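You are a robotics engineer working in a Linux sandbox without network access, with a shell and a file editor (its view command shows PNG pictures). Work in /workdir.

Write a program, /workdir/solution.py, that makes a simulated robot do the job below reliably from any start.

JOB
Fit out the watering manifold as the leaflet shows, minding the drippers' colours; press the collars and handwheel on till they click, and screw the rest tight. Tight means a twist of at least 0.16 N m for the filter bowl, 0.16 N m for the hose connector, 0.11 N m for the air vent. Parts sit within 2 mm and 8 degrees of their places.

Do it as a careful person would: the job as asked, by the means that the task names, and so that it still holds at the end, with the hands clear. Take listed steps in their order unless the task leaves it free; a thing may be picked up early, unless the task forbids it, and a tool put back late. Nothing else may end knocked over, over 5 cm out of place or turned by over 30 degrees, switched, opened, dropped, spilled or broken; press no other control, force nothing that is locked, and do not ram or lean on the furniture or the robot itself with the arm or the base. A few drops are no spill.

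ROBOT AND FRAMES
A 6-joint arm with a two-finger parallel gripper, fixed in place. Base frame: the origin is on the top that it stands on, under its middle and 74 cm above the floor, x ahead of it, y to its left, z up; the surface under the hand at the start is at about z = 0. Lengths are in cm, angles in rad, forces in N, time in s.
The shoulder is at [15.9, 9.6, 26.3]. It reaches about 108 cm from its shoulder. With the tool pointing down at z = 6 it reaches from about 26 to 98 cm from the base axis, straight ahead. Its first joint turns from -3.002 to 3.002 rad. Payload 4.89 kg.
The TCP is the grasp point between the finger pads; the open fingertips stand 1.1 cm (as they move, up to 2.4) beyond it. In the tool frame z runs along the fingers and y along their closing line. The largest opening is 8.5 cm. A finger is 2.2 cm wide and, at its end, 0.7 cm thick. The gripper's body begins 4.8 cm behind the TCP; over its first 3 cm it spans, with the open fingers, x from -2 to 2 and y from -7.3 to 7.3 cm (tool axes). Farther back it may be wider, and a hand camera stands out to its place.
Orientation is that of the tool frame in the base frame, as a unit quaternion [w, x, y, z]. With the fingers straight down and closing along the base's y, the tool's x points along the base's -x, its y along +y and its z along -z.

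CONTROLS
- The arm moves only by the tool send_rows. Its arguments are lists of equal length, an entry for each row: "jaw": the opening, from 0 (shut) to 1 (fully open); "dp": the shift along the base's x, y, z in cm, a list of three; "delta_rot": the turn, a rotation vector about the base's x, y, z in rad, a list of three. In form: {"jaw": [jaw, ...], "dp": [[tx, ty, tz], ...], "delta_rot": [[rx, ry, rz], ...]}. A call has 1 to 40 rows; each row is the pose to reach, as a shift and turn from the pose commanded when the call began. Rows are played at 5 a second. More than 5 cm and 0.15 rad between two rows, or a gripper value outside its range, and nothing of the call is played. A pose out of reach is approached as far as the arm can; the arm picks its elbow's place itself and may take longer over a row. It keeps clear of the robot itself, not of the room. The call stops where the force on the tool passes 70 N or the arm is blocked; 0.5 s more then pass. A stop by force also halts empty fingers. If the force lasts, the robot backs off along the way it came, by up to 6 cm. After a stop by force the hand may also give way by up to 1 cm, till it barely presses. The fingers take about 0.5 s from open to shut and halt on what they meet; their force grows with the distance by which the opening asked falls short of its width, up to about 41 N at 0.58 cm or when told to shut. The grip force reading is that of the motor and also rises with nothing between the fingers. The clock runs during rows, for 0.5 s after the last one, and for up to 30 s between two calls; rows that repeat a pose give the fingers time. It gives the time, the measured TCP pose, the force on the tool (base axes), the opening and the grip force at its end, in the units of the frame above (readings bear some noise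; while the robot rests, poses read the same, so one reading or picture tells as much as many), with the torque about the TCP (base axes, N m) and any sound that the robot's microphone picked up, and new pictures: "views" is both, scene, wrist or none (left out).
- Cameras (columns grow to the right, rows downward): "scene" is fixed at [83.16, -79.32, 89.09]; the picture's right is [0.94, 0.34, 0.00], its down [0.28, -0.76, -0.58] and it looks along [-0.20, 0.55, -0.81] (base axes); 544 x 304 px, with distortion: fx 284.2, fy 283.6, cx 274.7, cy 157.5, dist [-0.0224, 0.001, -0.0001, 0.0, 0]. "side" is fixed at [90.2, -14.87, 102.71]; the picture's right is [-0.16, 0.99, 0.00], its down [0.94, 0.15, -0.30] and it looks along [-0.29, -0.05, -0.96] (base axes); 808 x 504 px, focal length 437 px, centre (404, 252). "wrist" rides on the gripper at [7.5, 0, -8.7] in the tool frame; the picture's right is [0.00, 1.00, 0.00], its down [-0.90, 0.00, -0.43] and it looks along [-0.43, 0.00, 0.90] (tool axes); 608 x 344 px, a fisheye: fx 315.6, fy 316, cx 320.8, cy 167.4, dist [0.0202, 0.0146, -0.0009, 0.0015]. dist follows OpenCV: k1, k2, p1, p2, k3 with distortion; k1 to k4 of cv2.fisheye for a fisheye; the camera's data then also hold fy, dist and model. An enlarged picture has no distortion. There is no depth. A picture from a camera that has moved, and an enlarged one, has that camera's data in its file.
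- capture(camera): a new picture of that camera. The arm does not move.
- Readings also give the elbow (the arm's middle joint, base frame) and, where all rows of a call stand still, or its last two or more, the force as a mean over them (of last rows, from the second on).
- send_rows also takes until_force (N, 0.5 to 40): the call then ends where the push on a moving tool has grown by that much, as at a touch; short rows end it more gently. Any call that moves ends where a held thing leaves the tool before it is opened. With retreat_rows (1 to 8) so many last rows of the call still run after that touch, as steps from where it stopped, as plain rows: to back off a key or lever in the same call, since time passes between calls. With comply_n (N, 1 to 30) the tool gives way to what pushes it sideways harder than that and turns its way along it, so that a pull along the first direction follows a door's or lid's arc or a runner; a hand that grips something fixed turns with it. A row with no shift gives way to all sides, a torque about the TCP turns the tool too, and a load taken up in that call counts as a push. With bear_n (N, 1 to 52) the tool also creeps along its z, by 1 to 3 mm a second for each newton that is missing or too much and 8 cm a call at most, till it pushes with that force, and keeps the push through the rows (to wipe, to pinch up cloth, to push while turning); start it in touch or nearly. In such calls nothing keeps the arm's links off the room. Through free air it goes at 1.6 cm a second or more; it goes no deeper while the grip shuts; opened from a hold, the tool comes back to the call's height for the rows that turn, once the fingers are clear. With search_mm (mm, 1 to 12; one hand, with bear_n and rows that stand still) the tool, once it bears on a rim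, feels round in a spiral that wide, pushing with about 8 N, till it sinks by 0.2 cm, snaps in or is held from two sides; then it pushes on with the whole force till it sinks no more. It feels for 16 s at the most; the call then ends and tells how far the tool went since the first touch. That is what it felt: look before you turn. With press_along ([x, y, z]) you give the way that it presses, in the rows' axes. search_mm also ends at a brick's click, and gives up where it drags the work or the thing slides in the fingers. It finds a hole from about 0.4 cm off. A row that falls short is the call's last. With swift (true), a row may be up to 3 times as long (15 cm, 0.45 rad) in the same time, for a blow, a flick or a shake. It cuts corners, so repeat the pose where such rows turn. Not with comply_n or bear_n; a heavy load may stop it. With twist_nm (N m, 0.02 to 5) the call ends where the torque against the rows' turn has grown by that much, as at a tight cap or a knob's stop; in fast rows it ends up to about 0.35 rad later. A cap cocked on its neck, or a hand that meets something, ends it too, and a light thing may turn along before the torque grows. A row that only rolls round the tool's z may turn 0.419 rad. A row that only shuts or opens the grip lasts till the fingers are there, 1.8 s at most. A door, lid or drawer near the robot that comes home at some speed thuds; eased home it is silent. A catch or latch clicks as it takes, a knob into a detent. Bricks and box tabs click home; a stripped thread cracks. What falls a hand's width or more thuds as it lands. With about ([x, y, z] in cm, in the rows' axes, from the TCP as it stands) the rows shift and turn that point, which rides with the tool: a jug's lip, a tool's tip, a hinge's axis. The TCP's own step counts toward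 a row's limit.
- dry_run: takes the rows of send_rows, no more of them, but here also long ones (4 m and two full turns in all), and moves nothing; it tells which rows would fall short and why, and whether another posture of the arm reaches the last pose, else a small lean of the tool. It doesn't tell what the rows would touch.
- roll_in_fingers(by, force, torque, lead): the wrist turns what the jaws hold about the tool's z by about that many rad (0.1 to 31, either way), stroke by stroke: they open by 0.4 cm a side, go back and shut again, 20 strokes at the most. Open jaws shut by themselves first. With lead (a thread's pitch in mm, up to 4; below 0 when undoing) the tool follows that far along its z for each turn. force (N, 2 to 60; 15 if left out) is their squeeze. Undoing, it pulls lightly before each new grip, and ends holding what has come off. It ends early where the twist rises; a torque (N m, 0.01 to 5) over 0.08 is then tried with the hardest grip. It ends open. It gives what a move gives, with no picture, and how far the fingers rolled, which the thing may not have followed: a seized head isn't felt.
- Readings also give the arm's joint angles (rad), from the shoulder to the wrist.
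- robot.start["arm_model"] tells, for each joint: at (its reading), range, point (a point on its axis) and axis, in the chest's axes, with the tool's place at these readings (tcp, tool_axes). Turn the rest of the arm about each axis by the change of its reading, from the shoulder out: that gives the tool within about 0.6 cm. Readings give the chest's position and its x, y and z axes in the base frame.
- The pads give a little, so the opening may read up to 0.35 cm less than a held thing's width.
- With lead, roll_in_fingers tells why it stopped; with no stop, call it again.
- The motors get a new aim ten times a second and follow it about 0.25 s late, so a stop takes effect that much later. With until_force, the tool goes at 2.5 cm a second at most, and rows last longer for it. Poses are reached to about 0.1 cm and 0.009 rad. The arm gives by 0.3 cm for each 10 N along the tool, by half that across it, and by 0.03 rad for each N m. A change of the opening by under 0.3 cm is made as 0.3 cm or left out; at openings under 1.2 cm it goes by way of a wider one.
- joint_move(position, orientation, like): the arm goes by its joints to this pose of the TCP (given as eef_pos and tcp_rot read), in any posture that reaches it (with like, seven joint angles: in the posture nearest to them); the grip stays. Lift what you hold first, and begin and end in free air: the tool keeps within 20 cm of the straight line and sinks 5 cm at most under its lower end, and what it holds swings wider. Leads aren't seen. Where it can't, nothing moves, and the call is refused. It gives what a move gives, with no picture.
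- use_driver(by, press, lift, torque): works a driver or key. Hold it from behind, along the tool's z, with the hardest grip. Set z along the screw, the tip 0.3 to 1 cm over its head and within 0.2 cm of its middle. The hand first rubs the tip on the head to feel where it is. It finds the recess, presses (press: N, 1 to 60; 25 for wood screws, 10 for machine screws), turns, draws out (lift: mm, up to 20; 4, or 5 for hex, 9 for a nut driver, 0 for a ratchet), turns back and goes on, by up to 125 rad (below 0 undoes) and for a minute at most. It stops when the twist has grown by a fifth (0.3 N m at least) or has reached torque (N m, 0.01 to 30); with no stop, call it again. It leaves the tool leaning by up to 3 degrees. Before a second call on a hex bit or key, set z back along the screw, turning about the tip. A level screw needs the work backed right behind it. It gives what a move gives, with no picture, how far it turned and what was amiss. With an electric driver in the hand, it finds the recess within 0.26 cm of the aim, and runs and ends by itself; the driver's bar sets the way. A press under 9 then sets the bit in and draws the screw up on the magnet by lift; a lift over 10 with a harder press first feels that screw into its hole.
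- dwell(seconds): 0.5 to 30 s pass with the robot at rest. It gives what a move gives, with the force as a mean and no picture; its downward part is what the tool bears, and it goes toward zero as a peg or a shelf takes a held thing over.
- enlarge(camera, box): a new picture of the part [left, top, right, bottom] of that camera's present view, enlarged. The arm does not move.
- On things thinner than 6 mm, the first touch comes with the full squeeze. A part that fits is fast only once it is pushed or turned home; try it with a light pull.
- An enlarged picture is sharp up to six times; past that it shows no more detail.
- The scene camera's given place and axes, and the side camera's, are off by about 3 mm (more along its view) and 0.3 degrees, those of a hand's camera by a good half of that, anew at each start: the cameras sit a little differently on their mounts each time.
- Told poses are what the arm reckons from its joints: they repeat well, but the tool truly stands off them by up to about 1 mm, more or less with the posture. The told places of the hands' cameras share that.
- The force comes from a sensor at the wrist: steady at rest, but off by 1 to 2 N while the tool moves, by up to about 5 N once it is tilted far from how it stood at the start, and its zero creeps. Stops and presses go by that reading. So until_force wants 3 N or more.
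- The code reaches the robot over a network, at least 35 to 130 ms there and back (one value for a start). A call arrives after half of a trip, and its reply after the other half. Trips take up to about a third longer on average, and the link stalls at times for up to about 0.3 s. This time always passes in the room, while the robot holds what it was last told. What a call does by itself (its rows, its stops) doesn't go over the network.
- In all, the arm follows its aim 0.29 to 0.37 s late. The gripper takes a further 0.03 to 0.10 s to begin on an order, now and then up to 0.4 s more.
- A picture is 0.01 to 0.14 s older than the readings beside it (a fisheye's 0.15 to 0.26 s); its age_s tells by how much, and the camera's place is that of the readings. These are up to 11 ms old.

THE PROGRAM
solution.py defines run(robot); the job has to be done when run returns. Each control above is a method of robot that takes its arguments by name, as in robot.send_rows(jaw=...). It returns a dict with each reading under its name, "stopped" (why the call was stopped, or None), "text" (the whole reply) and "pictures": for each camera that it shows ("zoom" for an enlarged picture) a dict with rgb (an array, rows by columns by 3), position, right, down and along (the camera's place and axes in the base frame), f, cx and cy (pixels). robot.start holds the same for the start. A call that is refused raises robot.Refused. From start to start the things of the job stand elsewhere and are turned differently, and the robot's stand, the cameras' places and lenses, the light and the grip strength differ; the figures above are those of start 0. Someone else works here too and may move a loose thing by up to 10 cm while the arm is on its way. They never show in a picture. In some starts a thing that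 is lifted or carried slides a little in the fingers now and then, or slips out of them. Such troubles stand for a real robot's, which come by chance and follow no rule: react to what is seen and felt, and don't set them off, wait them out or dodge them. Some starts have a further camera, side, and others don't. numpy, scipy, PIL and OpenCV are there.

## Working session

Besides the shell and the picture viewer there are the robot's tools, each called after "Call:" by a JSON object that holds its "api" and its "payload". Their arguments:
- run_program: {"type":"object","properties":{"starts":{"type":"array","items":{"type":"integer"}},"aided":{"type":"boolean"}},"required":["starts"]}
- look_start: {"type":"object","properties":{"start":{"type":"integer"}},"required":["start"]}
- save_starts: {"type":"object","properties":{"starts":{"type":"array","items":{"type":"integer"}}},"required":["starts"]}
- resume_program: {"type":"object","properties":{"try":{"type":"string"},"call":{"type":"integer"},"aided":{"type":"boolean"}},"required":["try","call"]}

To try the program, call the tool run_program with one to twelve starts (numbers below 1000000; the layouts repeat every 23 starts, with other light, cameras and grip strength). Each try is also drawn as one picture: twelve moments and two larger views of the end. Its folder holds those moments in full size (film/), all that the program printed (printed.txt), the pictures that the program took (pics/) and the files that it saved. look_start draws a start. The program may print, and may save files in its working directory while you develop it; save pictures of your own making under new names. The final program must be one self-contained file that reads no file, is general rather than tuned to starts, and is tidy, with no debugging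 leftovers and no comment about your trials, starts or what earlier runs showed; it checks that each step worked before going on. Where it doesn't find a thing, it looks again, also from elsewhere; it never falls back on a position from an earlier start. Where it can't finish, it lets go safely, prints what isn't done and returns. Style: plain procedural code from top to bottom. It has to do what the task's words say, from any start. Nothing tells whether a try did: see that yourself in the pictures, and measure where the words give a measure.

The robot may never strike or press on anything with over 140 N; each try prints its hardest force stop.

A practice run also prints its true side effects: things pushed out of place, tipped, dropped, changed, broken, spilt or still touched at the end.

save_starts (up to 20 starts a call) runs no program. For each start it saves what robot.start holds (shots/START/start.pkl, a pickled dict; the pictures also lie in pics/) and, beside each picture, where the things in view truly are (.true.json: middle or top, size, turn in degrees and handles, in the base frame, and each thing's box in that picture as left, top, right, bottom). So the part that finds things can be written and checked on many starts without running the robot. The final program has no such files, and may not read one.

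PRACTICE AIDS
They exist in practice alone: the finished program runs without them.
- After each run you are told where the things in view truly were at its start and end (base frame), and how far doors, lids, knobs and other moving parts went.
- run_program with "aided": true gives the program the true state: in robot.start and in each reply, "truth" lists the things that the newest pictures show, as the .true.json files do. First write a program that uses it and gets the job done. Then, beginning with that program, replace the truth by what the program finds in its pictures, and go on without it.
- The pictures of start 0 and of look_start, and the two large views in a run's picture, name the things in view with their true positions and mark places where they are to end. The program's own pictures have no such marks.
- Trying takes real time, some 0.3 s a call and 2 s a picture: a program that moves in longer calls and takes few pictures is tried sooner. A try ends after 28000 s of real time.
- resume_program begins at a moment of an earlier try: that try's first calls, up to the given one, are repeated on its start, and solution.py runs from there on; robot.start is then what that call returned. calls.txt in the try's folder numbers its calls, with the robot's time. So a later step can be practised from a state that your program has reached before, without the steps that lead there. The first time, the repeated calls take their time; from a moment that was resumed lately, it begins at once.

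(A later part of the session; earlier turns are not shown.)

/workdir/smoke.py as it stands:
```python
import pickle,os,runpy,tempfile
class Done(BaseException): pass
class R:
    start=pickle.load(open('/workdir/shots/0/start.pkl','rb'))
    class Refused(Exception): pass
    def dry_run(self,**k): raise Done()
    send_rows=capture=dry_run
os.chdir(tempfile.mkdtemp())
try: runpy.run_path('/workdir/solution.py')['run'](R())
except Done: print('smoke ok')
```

```bash
cd /workdir && cat mk.sh && wc -l src/* && ./mk.sh && python3 smoke.py && cat src/a_head.py src/b_vision.py
```

```text
#!/bin/bash
cd /workdir; cat src/[a-y]_*.py "$@" > solution.py; python3 -c "import solution" && wc -l solution.py
   120 src/a_head.py
   437 src/b_vision.py
   202 src/c_parts.py
   416 src/d_arm.py
   756 src/e_job.py
    20 src/f_dbg.py
  1951 total
1951 solution.py
smoke ok
"""Fit out the watering manifold in the order that its leaflet shows.

Lengths are in cm, angles in rad, forces in N. A pose is a pair (rotation matrix, origin). Every
part is a solid of revolution, which is found by its colour and then measured by fitting its
outline to the edges in a picture of the hand's camera.
"""
from types import SimpleNamespace as Record

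import cv2
import numpy as np

np.set_printoptions(precision=3, suppress=True, linewidth=200)  #dbg
def log(*a): print(*a, file=open('log.txt', 'a'))  #dbg
UP = np.array([0.0, 0.0, 1.0])
LEVEL = np.eye(3)

# ---------------------------------------------------------------------------------------------
# The kit

# Profiles as (radius, height) from the foot upward: the outside, then the bore.
SHAPES = {
    'dripper': ([(.45, 0), (.45, 1.0), (.86, 1.02), (.86, 1.28), (.62, 1.3), (.62, 2.9), (.46, 3.11),
                 (.24, 3.11), (.24, 3.52), (.34, 3.61), (.2, 4.21)], []),
    'collar': ([(1.41, 0), (1.41, 1.6)], [(1.11, 0), (1.11, 1.3), (.69, 1.3), (.69, 1.6)]),
    'hose connector': ([(1.4, 0), (1.4, 1.6), (.8, 1.7), (.8, 2.4), (.65, 2.42), (.65, 2.74),
                        (.8, 2.8), (.61, 4.01)], [(1.0, 0), (1.0, 1.2), (0, 1.2)]),
    'air vent': ([(1.26, 0), (1.26, 2.4), (1.01, 2.8), (.4, 2.9), (.4, 3.3)], [(.7, 0), (.7, 1.2), (0, 1.2)]),
    'handwheel': ([(1.1, 0), (1.1, 1.4), (1.8, 1.4), (1.8, 2.3), (1.6, 2.51)], [(.45, 0), (.45, 1.2), (0, 1.2)]),
    'filter seal': ([(1.9, 0), (1.9, .8)], [(1.38, 0), (1.26, .12), (1.26, .68), (1.38, .8)]),
    'filter screen': ([(1.21, 0), (1.21, .8), (1.16, .8), (1.16, 4.2), (1.21, 4.2), (1.21, 5.0)],
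                      [(.86, 0), (.75, .11), (.75, 4.89), (.86, 5.0)]),
    'filter bowl': ([(2.59, 0), (2.59, 1.6), (2.4, 1.62), (2.41, 7.29), (2.2, 7.75)], [(2.1, 0), (2.1, 7), (0, 7)]),
    'port': ([(1.04, 3.4), (1.04, 4.42), (.94, 4.58)], [(.5, 3.4), (.5, 4.48), (.61, 4.58)]),
    'inlet': ([(1.3, 3.0), (1.3, 3.7), (.9, 3.7), (.83, 5.0)], []),
    'valve': ([(1.29, 3.0), (1.29, 3.98), (1.21, 4.08), (.4, 4.1), (.4, 5.16), (.3, 5.26)], []),
    'head': ([(2.61, 3.0), (2.61, 3.45), (2.0, 3.5), (2.0, 4.65), (1.18, 4.7), (1.18, 5.25), (.7, 5.35),
              (.7, 6.6), (.55, 6.77)], []),
    'vent stub': ([(1.0, 3.3), (1.0, 3.75), (.62, 3.78), (.53, 4.85)], []),
    'pipe': ([(1.2, 0), (1.2, 8.3)], []),
}
# The corners of each profile that show as an edge.
RIMS = {
    'dripper': [0, 2, 3, 4, 5, 6, 9, 10], 'collar': [0, 1, 2, 4, 5], 'hose connector': [0, 1, 2, 6, 7, 8],
    'air vent': [0, 1, 2, 3, 4, 5], 'handwheel': [0, 2, 3, 4, 5], 'filter seal': [0, 1, 3, 4, 5],
    'filter screen': [0, 1, 4, 5, 7, 8], 'filter bowl': [0, 1, 2, 3, 4, 5], 'port': [1, 2, 4], 'inlet': [1, 3],
    'valve': [1, 4, 5], 'head': [1, 2, 3, 4, 5, 6, 7, 8], 'vent stub': [1, 3],
}
REVERSIBLE = ('filter seal', 'filter screen')

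# The manifold's frame: x runs along its ports from MINT to OLIVE, y away from the labels.
PORTS = [(-10.5 + 4.2 * k, -3.4) for k in range(6)]
INLET, VALVE, HEAD, VENT = (-10.5, 4.0), (-4.6, 4.0), (2.8, 4.22), (10.5, 4.01)
FITTINGS = [('port', at) for at in PORTS] + [('inlet', INLET), ('valve', VALVE), ('head', HEAD),
                                             ('vent stub', VENT)]
PIPES = [((-12.45 + 8.3 * k, -3.4), 0) for k in range(3)] + [((x, 4), 0) for x in (-11.7, -4, 3.4)] + [((10.5, -3.8), 1)]
CLIPS = [(-8.4, -3.4), (8.4, -3.4), (-7.35, 4), (7.35, 4)]
BOARD = (13.45, 7.35, 1.1)                 # half length, half width and height of its base
LEAFLET = (21.0, 29.7, 0.52, 0.8)          # half width, length, lean and height of the lower edge

RACK = (0.6, 1.6, 3.4)                     # height of a dripper's foot and of the top, radius around a hole

# For each kind of part: its shape, how many there are, and its colour against the table's wood: the
# hue in degrees (None for grey), how far that may be off, its strength, least and greatest brightness.
KINDS = {
    'blue dripper': ('dripper', 2, (231, 30, 50, -170, 30)),
    'yellow dripper': ('dripper', 2, (84, 25, 45, -120, 50)),
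    'red dripper': ('dripper', 2, (0, 20, 55, -170, 30)),
    'collar': ('collar', 6, (None, 0, 0, -400, -8)),
    'hose connector': ('hose connector', 1, (72, 30, 30, -140, 60)),
    'air vent': ('air vent', 1, (None, 0, 0, -45, 120)),
    'handwheel': ('handwheel', 1, (153, 35, 22, -140, 60)),
    'filter seal': ('filter seal', 1, (21, 19, 28, -130, 40)),
    'filter screen': ('filter screen', 1, (None, 0, 0, -90, 120)),
    'filter bowl': ('filter bowl', 1, (224, 35, 15, -70, 90)),
}
SURE = 0.6                                 # the merit of a close view's fit from which a part counts as found
DRIPPER_COLOURS = ['blue', 'yellow', 'red', 'red', 'blue', 'yellow']       # from MINT to OLIVE

# How each shape is held: the height of the middle of the grip, how far the fingertips reach below
# that, and the width there.
GRIPS = {
    'dripper': (2.2, .72, 1.24), 'collar': (1.0, .55, 2.82), 'hose connector': (1.0, .55, 2.78),
    'air vent': (1.6, .8, 2.48), 'handwheel': (1.85, .85, 3.56), 'filter seal': (.5, .28, 3.76),
    'filter screen': (4.2, 1.0, 2.38), 'filter bowl': (5.4, 1.2, 4.76),
}
SEAL_SQUEEZED = 2.7                        # the opening that holds the soft seal
# For each shape, heights of its foot: at home, where it comes to rest before it is made fast, on
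# the last rim that it could catch on, and when it just passes over its seat.
SEATS = {
    'dripper': (3.6, 3.6, 4.6, 4.6), 'collar': (3.8, 3.92, 4.6, 7.8), 'hose connector': (3.8, 4.42, 5.0, 5.0),
    'air vent': (3.8, 4.42, 4.9, 4.9), 'handwheel': (4.0, 4.12, 5.3, 5.3), 'filter seal': (4.8, 5.1, 5.4, 6.8),
    'filter screen': (5.4, 5.4, 6.8, 6.8), 'filter bowl': (3.6, 4.25, 4.8, 10.4),
}
# For each shape that is pressed home: the forces to try, and the opening that sets the fingertips on its top.
PRESSING = {
    'dripper': ((20,), 0), 'collar': ((16, 24, 32), 1.7), 'handwheel': ((16, 24, 32), 1.5),
    'filter seal': ((16, 26), 2.7), 'filter screen': ((20,), 1.5),
}
SNAPPING = ('collar', 'handwheel')
TIGHT = {'hose connector': 0.16, 'air vent': 0.11, 'filter bowl': 0.16}      # N m
STEPS = ([(f'{colour} dripper', port) for colour, port in zip(DRIPPER_COLOURS, PORTS)]
         + [('collar', port) for port in PORTS]
         + [('hose connector', INLET), ('air vent', VENT), ('handwheel', VALVE), ('filter seal', HEAD),
            ('filter screen', HEAD), ('filter bowl', HEAD)])

# ---------------------------------------------------------------------------------------------
# The robot, with all joints at zero

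JOINT_POINTS = np.array([[6, 0, 26.3], [6, 13.8, 26.3], [6, .7, 68.8], [6, .7, 108], [6, 13.4, 108], [16, 23.4, 108]])
JOINT_AXES = np.array([[0, 0, 1], [0, 1, 0], [0, 1, 0], [0, -1, 0], [-1, 0, 0], [0, 1, 0]], float)
JOINT_LIMITS = np.array([[-2.9, -1.6, 0.4, -1.11, -2.9, -2.95], [2.9, 1.9, 2.74, 4.7, 2.9, 2.95]])
TOOL_AT_ZERO = (np.array([[-1, 0, 0], [0, 0, 1], [0, 1, 0]], float), np.array([16, 37.6, 108]))
CAMERA_AT = np.array([7.48, 0.09, -8.77])
FULL_OPENING = 8.5
STAND_OFF = 5.5                            # from where the hand goes straight in to a part
MOST_TRIES = 3                             # at a seat, before the part is put down and taken anew


class Setback(Exception):
    """A step did not go as intended; the text says what was seen or felt."""

# ---------------------------------------------------------------------------------------------
# Geometry

def turn(vector):
    return cv2.Rodrigues(np.asarray(vector, float))[0]


def turn_vector(rotation):
    return cv2.Rodrigues(rotation)[0].ravel()


def yawed(angle):
    return turn([0, 0, angle])


def unit(vectors):
    return vectors / (np.linalg.norm(vectors, axis=-1, keepdims=True) + 1e-12)


def wrap(angle):
    return (angle + np.pi) % (2 * np.pi) - np.pi


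def to_world(pose, points):
    return np.asarray(points, float) @ pose[0].T + pose[1]


def to_local(pose, points):
    return (np.asarray(points, float) - pose[1]) @ pose[0]


def compose(outer, inner):
    return outer[0] @ inner[0], to_world(outer, inner[1])


def relative(outer, pose):
    return outer[0].T @ pose[0], to_local(outer, pose[1])


def standing(xy, z=0.0, yaw=0.0):
    return yawed(yaw), np.array([xy[0], xy[1], z], float)


def lean_of(pose):
    """The angle between a pose's z axis and the vertical."""
    return np.arccos(np.clip(pose[0][2, 2], -1, 1))


def height_of(shape):
    return SHAPES[shape][0][-1][1]


def radius_of(shape):
    return max(r for r, _ in SHAPES[shape][0])


def tip_length(gap):
    """How far the fingertips stand beyond the TCP at this opening."""
    return np.sqrt(32.5 - (gap / 2 - 0.6) ** 2) - 3.28


def leaflet_points(across, up):
    """Points of the leaflet's face, in the frame under the middle of its lower edge."""
    across, up = np.broadcast_arrays(np.asarray(across, float), np.asarray(up, float))
    return np.stack([across, up * np.sin(LEAFLET[2]), LEAFLET[3] + up * np.cos(LEAFLET[2])], -1)


# ---------------------------------------------------------------------------------------------
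# Pictures

def wood_tone(tone):
    """The tone of the table's wood in a picture: the commonest light brown."""
    tone = tone[::3, ::3].reshape(-1, 3)
    warmth, redness, bright = tone[:, 0] - tone[:, 2], tone[:, 0] - tone[:, 1], tone.mean(1)
    brown = (warmth > 5) & (warmth < 60) & (redness > 0.15 * warmth) & (redness < 0.8 * warmth) & (bright > 450)
    if brown.sum() < 200:
        return np.float32([525, 516, 503])
    brown &= bright >= np.percentile(bright[brown], 30)
    return np.median(tone[brown], 0)


def make_view(picture, hand=None, gap=None):
    """A picture with its camera; hand and gap are given where the camera rides on the hand."""
    axes = np.array([picture['right'], picture['down'], picture['along']], float).T
    left, _, right = np.linalg.svd(axes)
    tone = cv2.GaussianBlur(100 * np.log(picture['rgb'].astype(np.float32) + 25), (0, 0), 0.7)
    dx, dy = (cv2.Sobel(tone, -1, a, b, scale=0.125) for a, b in ((1, 0), (0, 1)))
    return Record(pose=(left @ right, np.array(picture['position'], float)), rgb=picture['rgb'], tone=tone, wood=wood_tone(tone), colours={},
                  slopes=np.dstack([(dx * dx).sum(2), (dx * dy).sum(2), (dy * dy).sum(2)]),
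                  focal=np.array([picture['f'], picture.get('fy', picture['f'])]),
                  centre=np.array([picture['cx'], picture['cy']]) - 0.5,
                  dist=np.array(picture.get('dist', np.zeros(5)), float),
                  fisheye=picture.get('model') == 'fisheye', hand=hand, gap=gap, size=picture['rgb'].shape[1::-1])


def project(view, points):
    local = to_local(view.pose, points)
    flat = local[..., :2] / np.maximum(local[..., 2:], 1e-3)
    r, k = np.linalg.norm(flat, axis=-1, keepdims=True) + 1e-12, view.dist
    if view.fisheye:
        a = np.arctan(r)
        flat = flat / r * a * (1 + a ** 2 * (k[0] + a ** 2 * (k[1] + a ** 2 * (k[2] + a ** 2 * k[3]))))
    else:
        r = np.minimum(r, 1.5)
        flat = flat * (1 + r ** 2 * (k[0] + r ** 2 * k[1]))
    return np.clip(flat * view.focal + view.centre, -3000, 3000)


def rays(view, pixels):
    flat = ((np.asarray(pixels, float) - view.centre) / view.focal).reshape(-1, 1, 2)
    undistort = cv2.fisheye.undistortPoints if view.fisheye else cv2.undistortPoints
    flat = undistort(flat, np.eye(3), view.dist).reshape(-1, 2)
    return unit(np.c_[flat, np.ones(len(flat))] @ view.pose[0].T)


def on_plane(view, pixels, z):
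    """Where the rays through these pixels come down to the height z."""
    along = rays(view, pixels)
    return view.pose[1] + along * ((z - view.pose[1][2]) / np.minimum(along[:, 2:], -0.05))


def pixels_per_cm(view, point):
    return view.focal[0] / np.linalg.norm(point - view.pose[1])


def sample(image, pixels):
    """The image's values at a two-dimensional array of pixels."""
    return cv2.remap(image, pixels.astype(np.float32), None, cv2.INTER_LINEAR, borderMode=cv2.BORDER_REPLICATE)


def behind_box(eye, points, low, high):
    """Which points have the box low..high between them and the eye."""
    way = points - eye
    way = np.where(np.abs(way) < 1e-9, 1e-9, way)
    a, b = (np.array(low) - eye) / way, (np.array(high) - eye) / way
    enter, leave = np.minimum(a, b).max(-1), np.maximum(a, b).min(-1)
    return (enter < leave) & (enter < 1) & (leave > 0)


def in_sight(view, points):
    """Which points are inside the picture and not behind the fingers."""
    pixels = project(view, points)
    seen = ((pixels > 3) & (pixels < np.array(view.size) - 4)).all(-1)
    if view.hand is not None:
        eye, local = to_local(view.hand, view.pose[1]), to_local(view.hand, points)
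        inner, tip = view.gap / 2, tip_length(view.gap)
        for mirror in ([1, 1, 1], [1, -1, 1]):
            for low, high in (((-1.1, inner - .03, tip - 4), (1.1, inner + .75, tip)),
                              ((-.8, inner + .5, tip - 4), (.8, inner + 1.45, tip - .6)),
                              ((-2, inner - .1, -9), (2, inner + 3.2, tip - 3.9))):
                seen &= ~behind_box(eye * mirror, local * mirror, low, high)
    return seen


# ---------------------------------------------------------------------------------------------
# Outlines and fitting them

def outline(shape, eye):
    """Points and tangents on a solid's rims and flanks, for an eye given in its own frame."""
    outside, bore = SHAPES[shape]
    points, tangents = [], []
    for r, z in np.array(outside + bore)[RIMS[shape]]:
        a = np.linspace(0, 2 * np.pi, int(10 + 22 * r), endpoint=False)
        points.append(np.c_[r * np.cos(a), r * np.sin(a), np.full(len(a), z)])
        tangents.append(np.c_[-np.sin(a), np.cos(a), 0 * a])
    for (r0, z0), (r1, z1) in zip(outside, outside[1:]):
        if z1 - z0 < 0.35:
            continue
        graze = (r0 + (eye[2] - z0) * (r1 - r0) / (z1 - z0)) / (np.hypot(eye[0], eye[1]) + 1e-6)
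        for side in (1, -1) if abs(graze) < 0.9 else ():
            a = np.arctan2(eye[1], eye[0]) + side * np.arccos(graze)
            ends = np.array([[r * np.cos(a), r * np.sin(a), z] for r, z in ((r0, z0), (r1, z1))])
            line, along = line_points(*ends, 0.3)
            points.append(line)
            tangents.append(along)
    return np.vstack(points), np.vstack(tangents)


def line_points(start, end, step):
    count = max(1, int(np.linalg.norm(end - start) / step))
    points = start + (np.arange(count)[:, None] + 0.5) / count * (end - start)
    return points, np.tile(unit(end - start), (count, 1))


def polygon_points(corners, step):
    corners = np.array(corners, float)
    sides = [line_points(a, b, step) for a, b in zip(corners, np.roll(corners, -1, 0))]
    return np.vstack([s[0] for s in sides]), np.vstack([s[1] for s in sides])


def behind_solid(shape, eye, points):
    """Which points a solid hides from the eye; all are given in the solid's frame."""
    outside, bore = (np.array(p, float).reshape(-1, 2) for p in SHAPES[shape])
    way = unit(eye - points)
    middle = np.array([0, 0, outside[[0, -1], 1].mean()])
    bulk = np.linalg.norm(outside - [0, middle[2]], axis=1).max()
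    ahead = ((middle - points) * way).sum(1)
    near = (np.linalg.norm(points + way * ahead[:, None] - middle, axis=1) < bulk) & (ahead > -bulk)
    first = np.maximum(ahead[near] - bulk, 0.05)
    steps = first[:, None] + (ahead[near] + bulk - first)[:, None] * np.linspace(0, 1, 40) ** 1.5
    path = points[near, None] + way[near, None] * steps[..., None]
    r, z = np.hypot(path[..., 0], path[..., 1]), path[..., 2]
    inside = r < np.interp(z, outside[:, 1] + 1e-6 * np.arange(len(outside)), outside[:, 0], 0, 0) - 0.01
    if len(bore):
        inside &= r > np.interp(z, bore[:, 1] + 1e-6 * np.arange(len(bore)), bore[:, 0]) + 0.01
    near[near] = inside.any(1)
    return near


def visible_edges(view, pose, model):
    """The points and tangents of a model's edges that this view shows, in the base frame.

    A model has solids and screens, as (shape, pose in the model), and may have straight lines.
    Screens only hide what lies behind them."""
    eye = to_local(pose, view.pose[1])
    pieces = [model.lines] if model.lines else []
    for shape, place in model.solids:
        points, tangents = outline(shape, to_local(place, eye))
        pieces.append((to_world(place, points), tangents @ place[0].T))
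    points, tangents = (np.vstack(column) for column in zip(*pieces))
    seen = in_sight(view, to_world(pose, points))
    for shape, place in model.solids + model.screens:
        seen[seen] = ~behind_solid(shape, to_local(place, eye), to_local(place, points[seen]))
    return to_world(pose, points[seen]), tangents[seen] @ pose[0].T


def make_model(solids=(), screens=(), lines=None):
    return Record(solids=list(solids), screens=list(screens), lines=lines)


def picture_normals(view, points, tangents):
    pixels = project(view, points)
    along = unit(project(view, points + 0.01 * tangents) - pixels)
    return pixels, along, along[:, ::-1] * [-1, 1]


def edge_strength(view, pixels, normals):
    """How clearly the picture has an edge across these normals, from -1 to 1."""
    xx, xy, yy = np.moveaxis(sample(view.slopes, pixels), -1, 0)
    across = np.maximum(xx * normals[:, 0] ** 2 + 2 * xy * normals.prod(1) + yy * normals[:, 1] ** 2, 0)
    across, along = np.sqrt(across), np.sqrt(np.maximum(xx + yy - across, 0))
    return (across - along) / (across + along + 9)


def edge_offsets(view, points, tangents, reach):
    """For each outline point: how many pixels off the picture's edge is, how clear that edge is,
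    how a shift of the point moves it across the edge, and whether that edge runs the right way."""
    pixels, along, normals = picture_normals(view, points, tangents)
    steps = np.arange(-reach - 1, reach + 1.01, 0.5)
    across = pixels[:, None] + normals[:, None] * steps[:, None]
    tone = sum(sample(view.tone, across + k * along[:, None]) for k in (-1, 0, 1)) / 3
    slope = np.linalg.norm(tone[:, 2:] - tone[:, :-2], axis=2)
    before, here, after, steps = slope[:, :-2], slope[:, 1:-1], slope[:, 2:], steps[2:-2]
    merit = np.sqrt(here) * (here >= after) * (here > before) * np.exp(-0.5 * (steps / (0.6 * reach)) ** 2)
    best = np.arange(len(points)), merit.argmax(1)
    bend = np.minimum(before[best] - 2 * here[best] + after[best], -1e-6)
    offsets = steps[best[1]] + np.clip(0.25 * (before[best] - after[best]) / bend, -0.5, 0.5)
    clarity = np.clip((here[best] - 2) / 8, 0, 1) * (merit[best] > 0)
    gains = np.stack([((project(view, points + 0.01 * e) - pixels) * normals).sum(1) / 0.01 for e in LEVEL], 1)
    crisp = edge_strength(view, (pixels + normals * offsets[:, None])[None], normals)[0] > 0.12
    return offsets, clarity, gains, crisp


def nudged(pose, step, pivot=(0, 0, 0)):
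    """The pose after a shift and a turn about a pivot, all given in its own frame."""
    rotation = turn(step[3:])
    return compose(pose, (rotation, step[:3] + pivot - rotation @ pivot))


def slide(view, pose, model, spans, pivot=(0, 0, 0)):
    """The pose on a grid of shifts and turns (spans, in its own frame) that lies best on edges."""
    points, tangents = visible_edges(view, pose, model)
    if len(points) < 8:
        return pose
    keep = slice(None, None, 1 + len(points) // 250)
    normals = picture_normals(view, points[keep], tangents[keep])[2]
    arms = to_local(pose, points[keep]) - pivot
    pitch = 1.6 / pixels_per_cm(view, points.mean(0))
    pitches = [pitch] * 3 + [pitch / np.linalg.norm(arms, axis=1).mean()] * 3
    axes = [np.linspace(-s, s, 2 * min(int(np.ceil(s / p)), 12) + 1) for s, p in zip(spans, pitches)]
    steps = np.stack(np.meshgrid(*axes), -1).reshape(-1, 6)
    moved = arms + pivot + steps[:, None, :3] + np.cross(steps[:, None, 3:], arms)
    score = edge_strength(view, project(view, to_world(pose, moved)), normals).mean(1)
    return nudged(pose, steps[score.argmax()], pivot)


def fit(views, pose, model, slack, reaches=(3, 2, 1.5, 1.5), pivot=(0, 0, 0)):
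    """Fit a model's pose to the edges of some views; slack is how free each shift and turn is.

    Gives the pose and the share of the visible outline that then lies on an edge."""
    stiffness, total = np.diag(1 / np.maximum(slack, 1e-5) ** 2), np.zeros(6)
    for reach in reaches:
        edges = [(view,) + visible_edges(view, pose, model) for view in views]
        edges = [edge + edge_offsets(*edge, reach) for edge in edges if len(edge[1]) >= 15]
        if not edges:
            return pose, 0.0
        points, _, offsets, clarity, gains, crisp = (np.concatenate(column) for column in list(zip(*edges))[1:])
        gains = gains @ pose[0]
        gains = np.c_[gains, np.cross(to_local(pose, points) - pivot, gains)]
        step = np.zeros(6)
        for _ in range(3):
            weights = clarity / (1 + ((offsets - gains @ step) / (0.35 * reach)) ** 2)
            step = np.linalg.solve(gains.T @ (gains * weights[:, None]) + stiffness,
                                   gains.T @ (weights * offsets) - stiffness @ total)
        pose, total = nudged(pose, step, pivot), total + step
    return pose, float(np.mean(crisp * np.exp(-0.5 * ((offsets - gains @ step) / (0.2 + reach / 3)) ** 2)))


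def remount(view, mount):
    """Correct a view of the hand's camera for how that camera really sits on the hand."""
    rotation, origin = view.hand
    view.pose = (turn(rotation @ mount[3:]) @ view.pose[0], view.pose[1] + rotation @ mount[:3])


def calibrate(views, pose, model):
    """Fit the manifold's pose and the mounting error of the hand's camera to several views at once."""
    stiffness = np.diag(1 / np.array([1, 1, 1e-4, 1e-4, 1e-4, .1, .15, .15, .25, .003, .003, .003]) ** 2)
    total = np.zeros(12)
    for reach in (5, 4, 3, 2, 1.5, 1.5, 1.5):
        rows = []
        for view in views:
            points, tangents = visible_edges(view, pose, model)
            offsets, clarity, gains, _ = edge_offsets(view, points, tangents, reach)
            rows.append(np.c_[gains @ pose[0], np.cross(points - pose[1], gains) @ pose[0], -gains @ view.hand[0],
                              -np.cross(points - view.pose[1], gains) @ view.hand[0], offsets, clarity])
        rows = np.vstack(rows)
        gains, offsets, clarity, step = rows[:, :12], rows[:, 12], rows[:, 13], np.zeros(12)
        for _ in range(4):
            weights = 0.3 * clarity / (1 + ((offsets - gains @ step) / (0.35 * reach)) ** 2)
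            step = np.linalg.solve(gains.T @ (gains * weights[:, None]) + stiffness,
                                   gains.T @ (weights * offsets) - stiffness @ total)
        pose, total = nudged(pose, step[:6]), total + step
        for view in views:
            remount(view, step[6:])
    return pose, total[6:]


# ---------------------------------------------------------------------------------------------
# Finding the manifold and the leaflet

def tones(view):
    """Brightness and warmth (red against blue) of each pixel."""
    tone = view.tone / 100
    return tone.mean(2), tone[..., 0] - tone[..., 2]


def sweep(view, image, points, xs, ys, yaws):
    """The image's mean over a group of points, for each place and yaw of the thing that has them.
    xs and ys are in steps of 1 cm. Points that are out of sight count as the image's mean."""
    points = np.array(points, float)
    pad = int(np.linalg.norm(points[:, :2], axis=1).max()) + 2
    grid = np.stack(np.meshgrid(np.arange(xs[0] - pad, xs[-1] + pad + 1, 0.5),
                                np.arange(ys[0] - pad, ys[-1] + pad + 1, 0.5), indexing='ij'), -1)
    total = np.zeros((len(yaws), len(xs), len(ys)), np.float32)
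    for z in np.unique(points[:, 2]):
        plane = np.dstack([grid, np.full(grid.shape[:2], z)])
        layer = np.where(in_sight(view, plane), sample(image, project(view, plane)), image.mean())
        for k, yaw in enumerate(yaws):
            for i, j in np.rint(2 * ((points[points[:, 2] == z] @ yawed(yaw).T)[:, :2] + pad)).astype(int):
                total[k] += layer[i:i + 2 * len(xs):2, j:j + 2 * len(ys):2]
    return total / len(points)


def best_places(score, xs, ys, yaws, count):
    """The poses at the highest separate peaks of a sweep's score."""
    for _ in range(count):
        k, i, j = np.unravel_index(score.argmax(), score.shape)
        yield standing((xs[i], ys[j]), yaw=yaws[k])
        score[np.abs(wrap(yaws - yaws[k])) < 0.4, max(i - 4, 0):i + 5, max(j - 4, 0):j + 5] = -np.inf


def manifold_model(fitted=(), with_board=False):
    """The manifold's edges, with the parts fitted so far as (shape, pose on the manifold)."""
    x, y, z = BOARD
    lines = polygon_points([(-x, -y, z), (x, -y, z), (x, y, z), (-x, y, z)], 0.4) if with_board else None
    return make_model([(shape, standing(at)) for shape, at in FITTINGS] + list(fitted), lines=lines)


def manifold_solids(job):
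    """The manifold's pipes and fittings and the parts fitted so far, in the base frame."""
    pipes = [('pipe', (yawed(turned * np.pi / 2) @ turn([0, np.pi / 2, 0]), np.r_[at, 2.2])) for at, turned in PIPES]
    return [(shape, compose(job.manifold, pose)) for shape, pose in pipes + manifold_model(job.fitted).solids]


def spot_manifold(view, middle, span, fitted=()):
    """Search a square of the table for the manifold: a pale board with dark pipes on wood."""
    xs, ys = (np.arange(-span, span + 1.0) + round(m) for m in middle[:2])
    yaws = np.radians(np.arange(-180, 180, 5))
    bright, warm = tones(view)
    wood = view.wood / 100
    brass = np.clip(warm - (wood[0] - wood[2]), 0, 0.6)
    grey = np.clip(1 - warm / (wood[0] - wood[2]), 0, 0.8) - brass
    along = np.arange(-12, 12.1, 2)
    board = [(x, y, 1.1) for x in along for y in (-6.4, 0.3) if y < 0 or x < 9]
    pipes = [(x, y, 3.3) for x in along[1:-1] for y in (-3.4, 4.0) if y < 0 or abs(x - VALVE[0]) > 2]
    pipes += [(10.5, y, 3.3) for y in (-1.5, 0.3, 2)]
    around = polygon_points([(-15.3, -9.2, 0), (15.3, -9.2, 0), (15.3, 9.2, 0), (-15.3, 9.2, 0)], 3)[0]

    def mean(image, points):
        return sweep(view, image, points, xs, ys, yaws)
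    score = (mean(grey, board + pipes) - mean(grey, around) + 0.4 * mean(brass, [VALVE + (4.0,)])
             + 0.6 * np.clip(mean(bright, board) - mean(bright, pipes), -0.5, 0.5))
    found = [fit_manifold(view, pose, fitted) for pose in best_places(score, xs, ys, yaws, 3)]
    return max(found, key=lambda f: f[1])


def fit_manifold(view, pose, fitted=()):
    """Fit the manifold from a pose that may be about a centimetre off."""
    model = manifold_model(fitted, with_board=True)
    pose = slide(view, pose, model, (1.0, 1.0, 0, 0, 0, 0.06))
    return fit([view], pose, model, (1, 1, 0, 0, 0, 0.1))


def spot_leaflet(view, manifold):
    """Search behind the manifold for the leaflet: a white sheet with two dark drawings at its foot."""
    middle = to_world(manifold, (0, 20, 0))
    xs, ys = (np.arange(-22, 23.0) + round(m) for m in middle[:2])
    yaws = np.arctan2(manifold[0][1, 0], manifold[0][0, 0]) + np.radians(np.arange(-50, 51, 2.5))
    bright, warm = tones(view)
    wood = view.wood / 100
    white = np.clip(1 - warm / (wood[0] - wood[2]), 0, 0.7) + np.clip(bright - wood.mean(), -0.6, 0.3)
    rungs, columns = np.array([0.7, 5, 10, 15, 20]), np.arange(-20, 21, 4)
    sheet = np.vstack([leaflet_points(columns, 0.7), leaflet_points(columns, 20)]
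                      + [leaflet_points(x, rungs) for x in (-20.2, 20.2)])
    dark = np.vstack([leaflet_points(x, (2.5, 5)) for x in (9, 12, 15, 18)] + [leaflet_points((-3, 0, 2), 4)])
    beside = np.vstack([leaflet_points(x, rungs) for x in (-22.5, 22.5)] + [[(x, -1.5, 0) for x in columns]])

    def mean(points):
        return sweep(view, white, points, xs, ys, yaws)
    half, length = LEAFLET[:2]
    model = make_model(lines=polygon_points(leaflet_points((-half, half, half, -half), (0, 0, length, length)), 0.7))
    found = []
    for pose in best_places(mean(sheet) - 0.6 * mean(beside) - 0.4 * mean(dark), xs, ys, yaws, 2):
        pose = slide(view, pose, model, (1.5, 1.5, 0, 0, 0, 0.05))
        found.append(fit([view], pose, model, (1, 1, 0.02, 0.003, 0, 0.1)))
    return max(found, key=lambda f: f[1])
```

```bash
cd /workdir && cat src/c_parts.py
```

```text
# ---------------------------------------------------------------------------------------------
# Finding the parts

def ramp(values, zero, one):
    return np.clip((values - zero) / (one - zero), 0, 1)


def likeness(view, kind):
    """How much each pixel has the colour of this kind of part, from 0 to 1."""
    if kind in view.colours:
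        return view.colours[kind]
    hue, spread, strength, darkest, brightest = KINDS[kind][2]
    tone = view.tone - view.wood
    red, yellow, bright = tone[..., 0] - tone[..., 1], tone[..., 1] - tone[..., 2], tone.mean(2)
    lit = ramp(bright, darkest - 20, darkest + 5) * ramp(bright, brightest + 10, brightest - 20)
    chroma, warmth = np.hypot(red, yellow), view.wood[0] - view.wood[2]
    if hue is None:
        colour = ramp(-(red + yellow), 0.2 * warmth, 0.9 * warmth + 2) * ramp(chroma - warmth, 30, 15)
    else:
        off = np.abs(wrap(np.arctan2(yellow, red) - np.radians(hue))) / np.radians(spread)
        colour = ramp(off, 1.1, 0.6) * ramp(chroma / strength, 0.35, 0.9) * ramp(chroma / strength, 5, 3.5)
    view.colours[kind] = (lit * colour).astype(np.float32)
    return view.colours[kind]


def skin(shape):
    """Points spread over the outside of a solid."""
    profile = np.array(SHAPES[shape][0], float)
    heights = np.linspace(RACK[1] - RACK[0] + 0.1 if shape == 'dripper' else 0.02, height_of(shape) - 0.02, 9)
    radii = np.interp(heights, profile[:, 1] + 1e-6 * np.arange(len(profile)), profile[:, 0])
    a = np.linspace(0, 2 * np.pi, 16, endpoint=False)
    return np.stack([np.outer(radii, np.cos(a)), np.outer(radii, np.sin(a)), np.outer(heights, a ** 0)], -1).reshape(-1, 3)


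def coverage(view, image, shape, pose):
    """How well the image's bright patch matches the silhouette of a solid, from -1 to 1."""
    points = skin(shape)
    seen = in_sight(view, to_world(pose, points))
    if seen.mean() < 0.6:
        return 0.0
    inner = points * [0.86, 0.86, 0.9] + 0.05 * height_of(shape) * UP
    inside = sample(image, project(view, to_world(pose, inner[seen]))[None]).mean()
    hull = cv2.convexHull(project(view, to_world(pose, points)).astype(np.float32))[:, 0]
    rim, along = polygon_points(hull, 1.5)
    rim = rim + along[:, ::-1] * [1, -1] * (1.5 + 0.3 * pixels_per_cm(view, pose[1]))
    return float(inside - sample(image, rim[None]).mean())


def patches(view, image, middle, span, z, radius):
    """The places at height z, within a square, where the image has a bright patch of that radius."""
    steps = np.arange(-span, span, 0.25)
    plane = np.stack(np.meshgrid(steps + middle[0], steps + middle[1], [z]), -1)[:, :, 0]
    flat = sample(image, project(view, plane))
    blobs = cv2.GaussianBlur(flat, (0, 0), 2.8 * radius) - cv2.GaussianBlur(flat, (0, 0), 7 * radius)
    peaks = (blobs == cv2.dilate(blobs, np.ones((9, 9)))) & (blobs > 0.1)
    places = plane[peaks][np.argsort(-blobs[peaks])]
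    return places[in_sight(view, places)]


def middle_of(shape, pose):
    return to_world(pose, height_of(shape) / 2 * UP)


def size_of(shape):
    """The diameter of the ball round a solid."""
    return 2 * np.linalg.norm(np.array(SHAPES[shape][0]) - [0, height_of(shape) / 2], axis=1).max()


def pointing(shape, middle, axis):
    """The pose of a solid with this middle and this axis."""
    across = np.cross(axis, LEVEL[np.argmin(np.abs(axis))])
    return np.c_[unit(across), np.cross(axis, unit(across)), axis], middle - height_of(shape) / 2 * axis


def lowest_point(shape, pose):
    """The height of a solid's lowest point."""
    r, z = np.array(SHAPES[shape][0]).T
    return pose[1][2] + (z * pose[0][2, 2] - r * np.sin(lean_of(pose))).min()


def colour_patches(view, image, shape, middle, span, z, hidden):
    """The places at height z, within a square and not hidden, where the image has a patch of a part's size."""
    places = patches(view, image, middle, span, z, radius_of(shape))
    return places[distances(np.linspace(places, np.tile(view.pose[1], (len(places), 1)), 60), hidden).min(0) > 0]


def shifted(view, kind, pose, spans, screens=()):
    """The part that best fits a view once it is shifted by up to spans along the base's axes."""
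    shape, frame, spans = KINDS[kind][0], (LEVEL, pose[1]), np.r_[spans, 0, 0, 0]
    model = make_model([(shape, relative(frame, pose))], [(other, relative(frame, place)) for other, place in screens])
    frame, quality = fit([view], slide(view, frame, model, spans), model, spans / 2, (3, 2, 1.5))
    pose = pose[0], frame[1]
    return Record(kind=kind, shape=shape, pose=pose, merit=quality + 0.3 * coverage(view, likeness(view, kind), shape, pose))


def spot(view, kind, middle, span, hidden):
    """What looks like parts of one kind that stand upright within a square: drippers in their rack,
    the others on the table."""
    shape = KINDS[kind][0]
    image, height, floor = likeness(view, kind), height_of(shape), RACK[0] * (shape == 'dripper')
    found = []
    for place in colour_patches(view, image, shape, middle, span, floor + 0.6 * height, hidden)[:20]:
        if coverage(view, image, shape, standing(place, floor)) > 0.05:
            away = 0.05 * height * unit((place - view.pose[1]) * [1, 1, 0])
            poses = [standing(place + k * away, floor) for k in range(-4, 3)]
            found.append(shifted(view, kind, max(poses, key=lambda p: coverage(view, image, shape, p)), (0.6, 0.6, 0)))
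    return found


def evidence(view, kind, shrink):
    """Nine shrunk pictures: how clearly an edge runs near each pixel in each of eight directions, and
    how much the pixel has a part's colour; each against its surroundings."""
    pixels = np.dstack(np.meshgrid(*(np.arange(size) for size in view.size)))
    near = np.ones((int(2.5 * shrink) | 1,) * 2)
    layers = [cv2.dilate(edge_strength(view, pixels, np.array([[np.cos(a), np.sin(a)]])).astype(np.float32), near)
              for a in np.arange(8) * np.pi / 8] + [likeness(view, kind)]
    layers = [cv2.resize(layer, None, fx=1 / shrink, fy=1 / shrink, interpolation=cv2.INTER_AREA) for layer in layers]
    return np.array([layer - cv2.blur(layer, (width, width)) for layer, width in zip(layers, [13] * 8 + [81])])


def rough_poses(views, kind, point, blocks):
    """The poses near a point, in any attitude, in which a part best matches several close views.

    For each direction of its axis, its outline is laid over each view at all shifts. The shifts
    that belong to one place of its middle are then added up; that place has to be near some support."""
    shape = KINDS[kind][0]
    size, model = size_of(shape), make_model([(shape, standing((0, 0)))])
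    across = np.arange(-3, 3.01, size / 30)
    middles = np.stack(np.meshgrid(point[0] + across, point[1] + across, np.arange(0.4, 7.5, size / 30)), -1).reshape(-1, 3)
    room = np.minimum(distances(middles, blocks), middles[:, 2])
    bore = min([r for r, _ in SHAPES[shape][1]] or [0])
    middles = middles[(room > 0.25 - 1.2 * bore) & (middles[:, 2] > 0.25) & (room < size / 2 + 0.3)]
    turn_by, rise_by = np.arange(400) * 2.39996, np.linspace(-1, 1, 400)
    axes = np.c_[np.cos(turn_by), np.sin(turn_by), 0 * turn_by] * np.sqrt(1 - rise_by ** 2)[:, None] + rise_by[:, None] * UP
    axes = axes[200:] if shape in REVERSIBLE else axes
    scores = np.zeros((len(axes), len(middles)), np.float32)
    for view in views:
        nominal = np.r_[point[:2], 2.0]
        shrink = pixels_per_cm(view, nominal) * size / 40
        layers = np.pad(evidence(view, kind, shrink), ((0, 0), (40, 40), (40, 40)))
        cells = np.clip(np.rint((project(view, middles) + 0.5) / shrink - 0.5).astype(int), 0, layers.shape[1] - 81)
        low, extent = cells.min(0), np.ptp(cells, axis=0) + 1
        windows = np.lib.stride_tricks.sliding_window_view(layers, extent[::-1], (1, 2))
        zoom = np.rint(14 * to_local(view.pose, nominal)[2] / to_local(view.pose, middles)[:, 2]).astype(int)
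        zooms, zoom = np.unique(zoom, return_inverse=True)
        bare = Record(**{**vars(view), 'hand': None, 'size': (3000, 3000)})
        for axis, score in zip(axes, scores):
            pose = pointing(shape, nominal, axis)
            points, tangents = visible_edges(bare, pose, model)
            keep = np.linspace(0, len(points) - 1, 60).astype(int)
            pixels, _, normals = picture_normals(view, points[keep], tangents[keep])
            pixels = np.vstack([pixels, project(view, to_world(pose, 0.85 * skin(shape)[::7] + 0.075 * height_of(shape) * UP))])
            layer = np.r_[np.rint(np.arctan2(normals[:, 1], normals[:, 0]) * 8 / np.pi).astype(int) % 8, [8] * (len(pixels) - 60)]
            x, y = (np.rint((pixels - project(view, nominal)) / shrink * zooms[:, None, None] / 14).astype(int) + 40 + low).T
            score += windows[layer[:, None], y, x].mean(0)[zoom, cells[:, 1] - low[1], cells[:, 0] - low[0]]
    best, found = scores.argmax(1), []
    for k in np.argsort(-scores.max(1)):
        if all(axes[k] @ axis < 0.9 or np.linalg.norm(middles[best[k]] - middle) > 0.8 for middle, axis in found):
            found.append((middles[best[k]], axes[k]))
    return [pointing(shape, middle, axis) for middle, axis in found[:6]]


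def flipped(shape, pose):
    return pointing(shape, middle_of(shape, pose), -pose[0][:, 2])


def refine(job, views, kind, pose, screens):
    """Fit a part's pose freely to several close views, from a pose that may be some millimetres off.
    A pose that sinks into the manifold loses merit."""
    shape = KINDS[kind][0]
    for reaches in ((8, 7, 6, 5), (5, 5, 4, 4), (3, 3, 2.5)):
        model = make_model([(shape, standing((0, 0)))], [(other, relative(pose, place)) for other, place in screens])
        pose, quality = fit(views, pose, model, (0.3, 0.3, 0.3, 0.2, 0.2, 0), reaches, height_of(shape) / 2 * UP)
    colour = np.mean([coverage(view, likeness(view, kind), shape, pose) for view in views])
    core = 0.75 * to_world(pose, skin(shape)) + 0.25 * middle_of(shape, pose)
    sunk = -distances(core, manifold_obstacles(job)).min()
    return Record(kind=kind, shape=shape, pose=pose, merit=quality + 0.3 * colour - 0.4 * ramp(sunk, 0.12, 0.33))


def solids_near(job, point):
    """The known solids that may hide something at this point."""
    solids = manifold_solids(job) + [(part.shape, part.pose) for part in job.loose]
    return [(shape, pose) for shape, pose in solids if np.linalg.norm(middle_of(shape, pose) - point) < 9]


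def locate(job, views, kind, point, guesses=()):
    """The part of this kind that several close views show near a point, in whatever attitude."""
    shape, screens = KINDS[kind][0], solids_near(job, point)
    poses = rough_poses(views, kind, point, obstacles(job)) + list(guesses)
    seats = [compose(job.manifold, standing(at, SEATS[shape][1])) for step, at in STEPS[len(job.fitted):] if step == kind]
    poses += [pose for pose in seats if np.linalg.norm((pose[1] - point)[:2]) < 3]
    part = max((refine(job, views, kind, pose, screens) for pose in poses), key=lambda p: p.merit)
    part = max((refine(job, views, kind, pose, screens) for pose in (part.pose, flipped(shape, part.pose))), key=lambda p: p.merit)
    if shape in REVERSIBLE and lean_of(part.pose) > np.pi / 2:
        part.pose = flipped(shape, part.pose)
    on_board = (np.abs(to_local(job.manifold, middle_of(shape, part.pose))[:2]) < BOARD[:2]).all()
    above = lowest_point(shape, part.pose) - BOARD[2] * on_board
    sight = np.mean([unit(part.pose[1] - view.pose[1]) for view in views], 0)
    part.pose = part.pose[0], part.pose[1] - sight / sight[2] * above * (abs(above) < 0.25)
    return part
```

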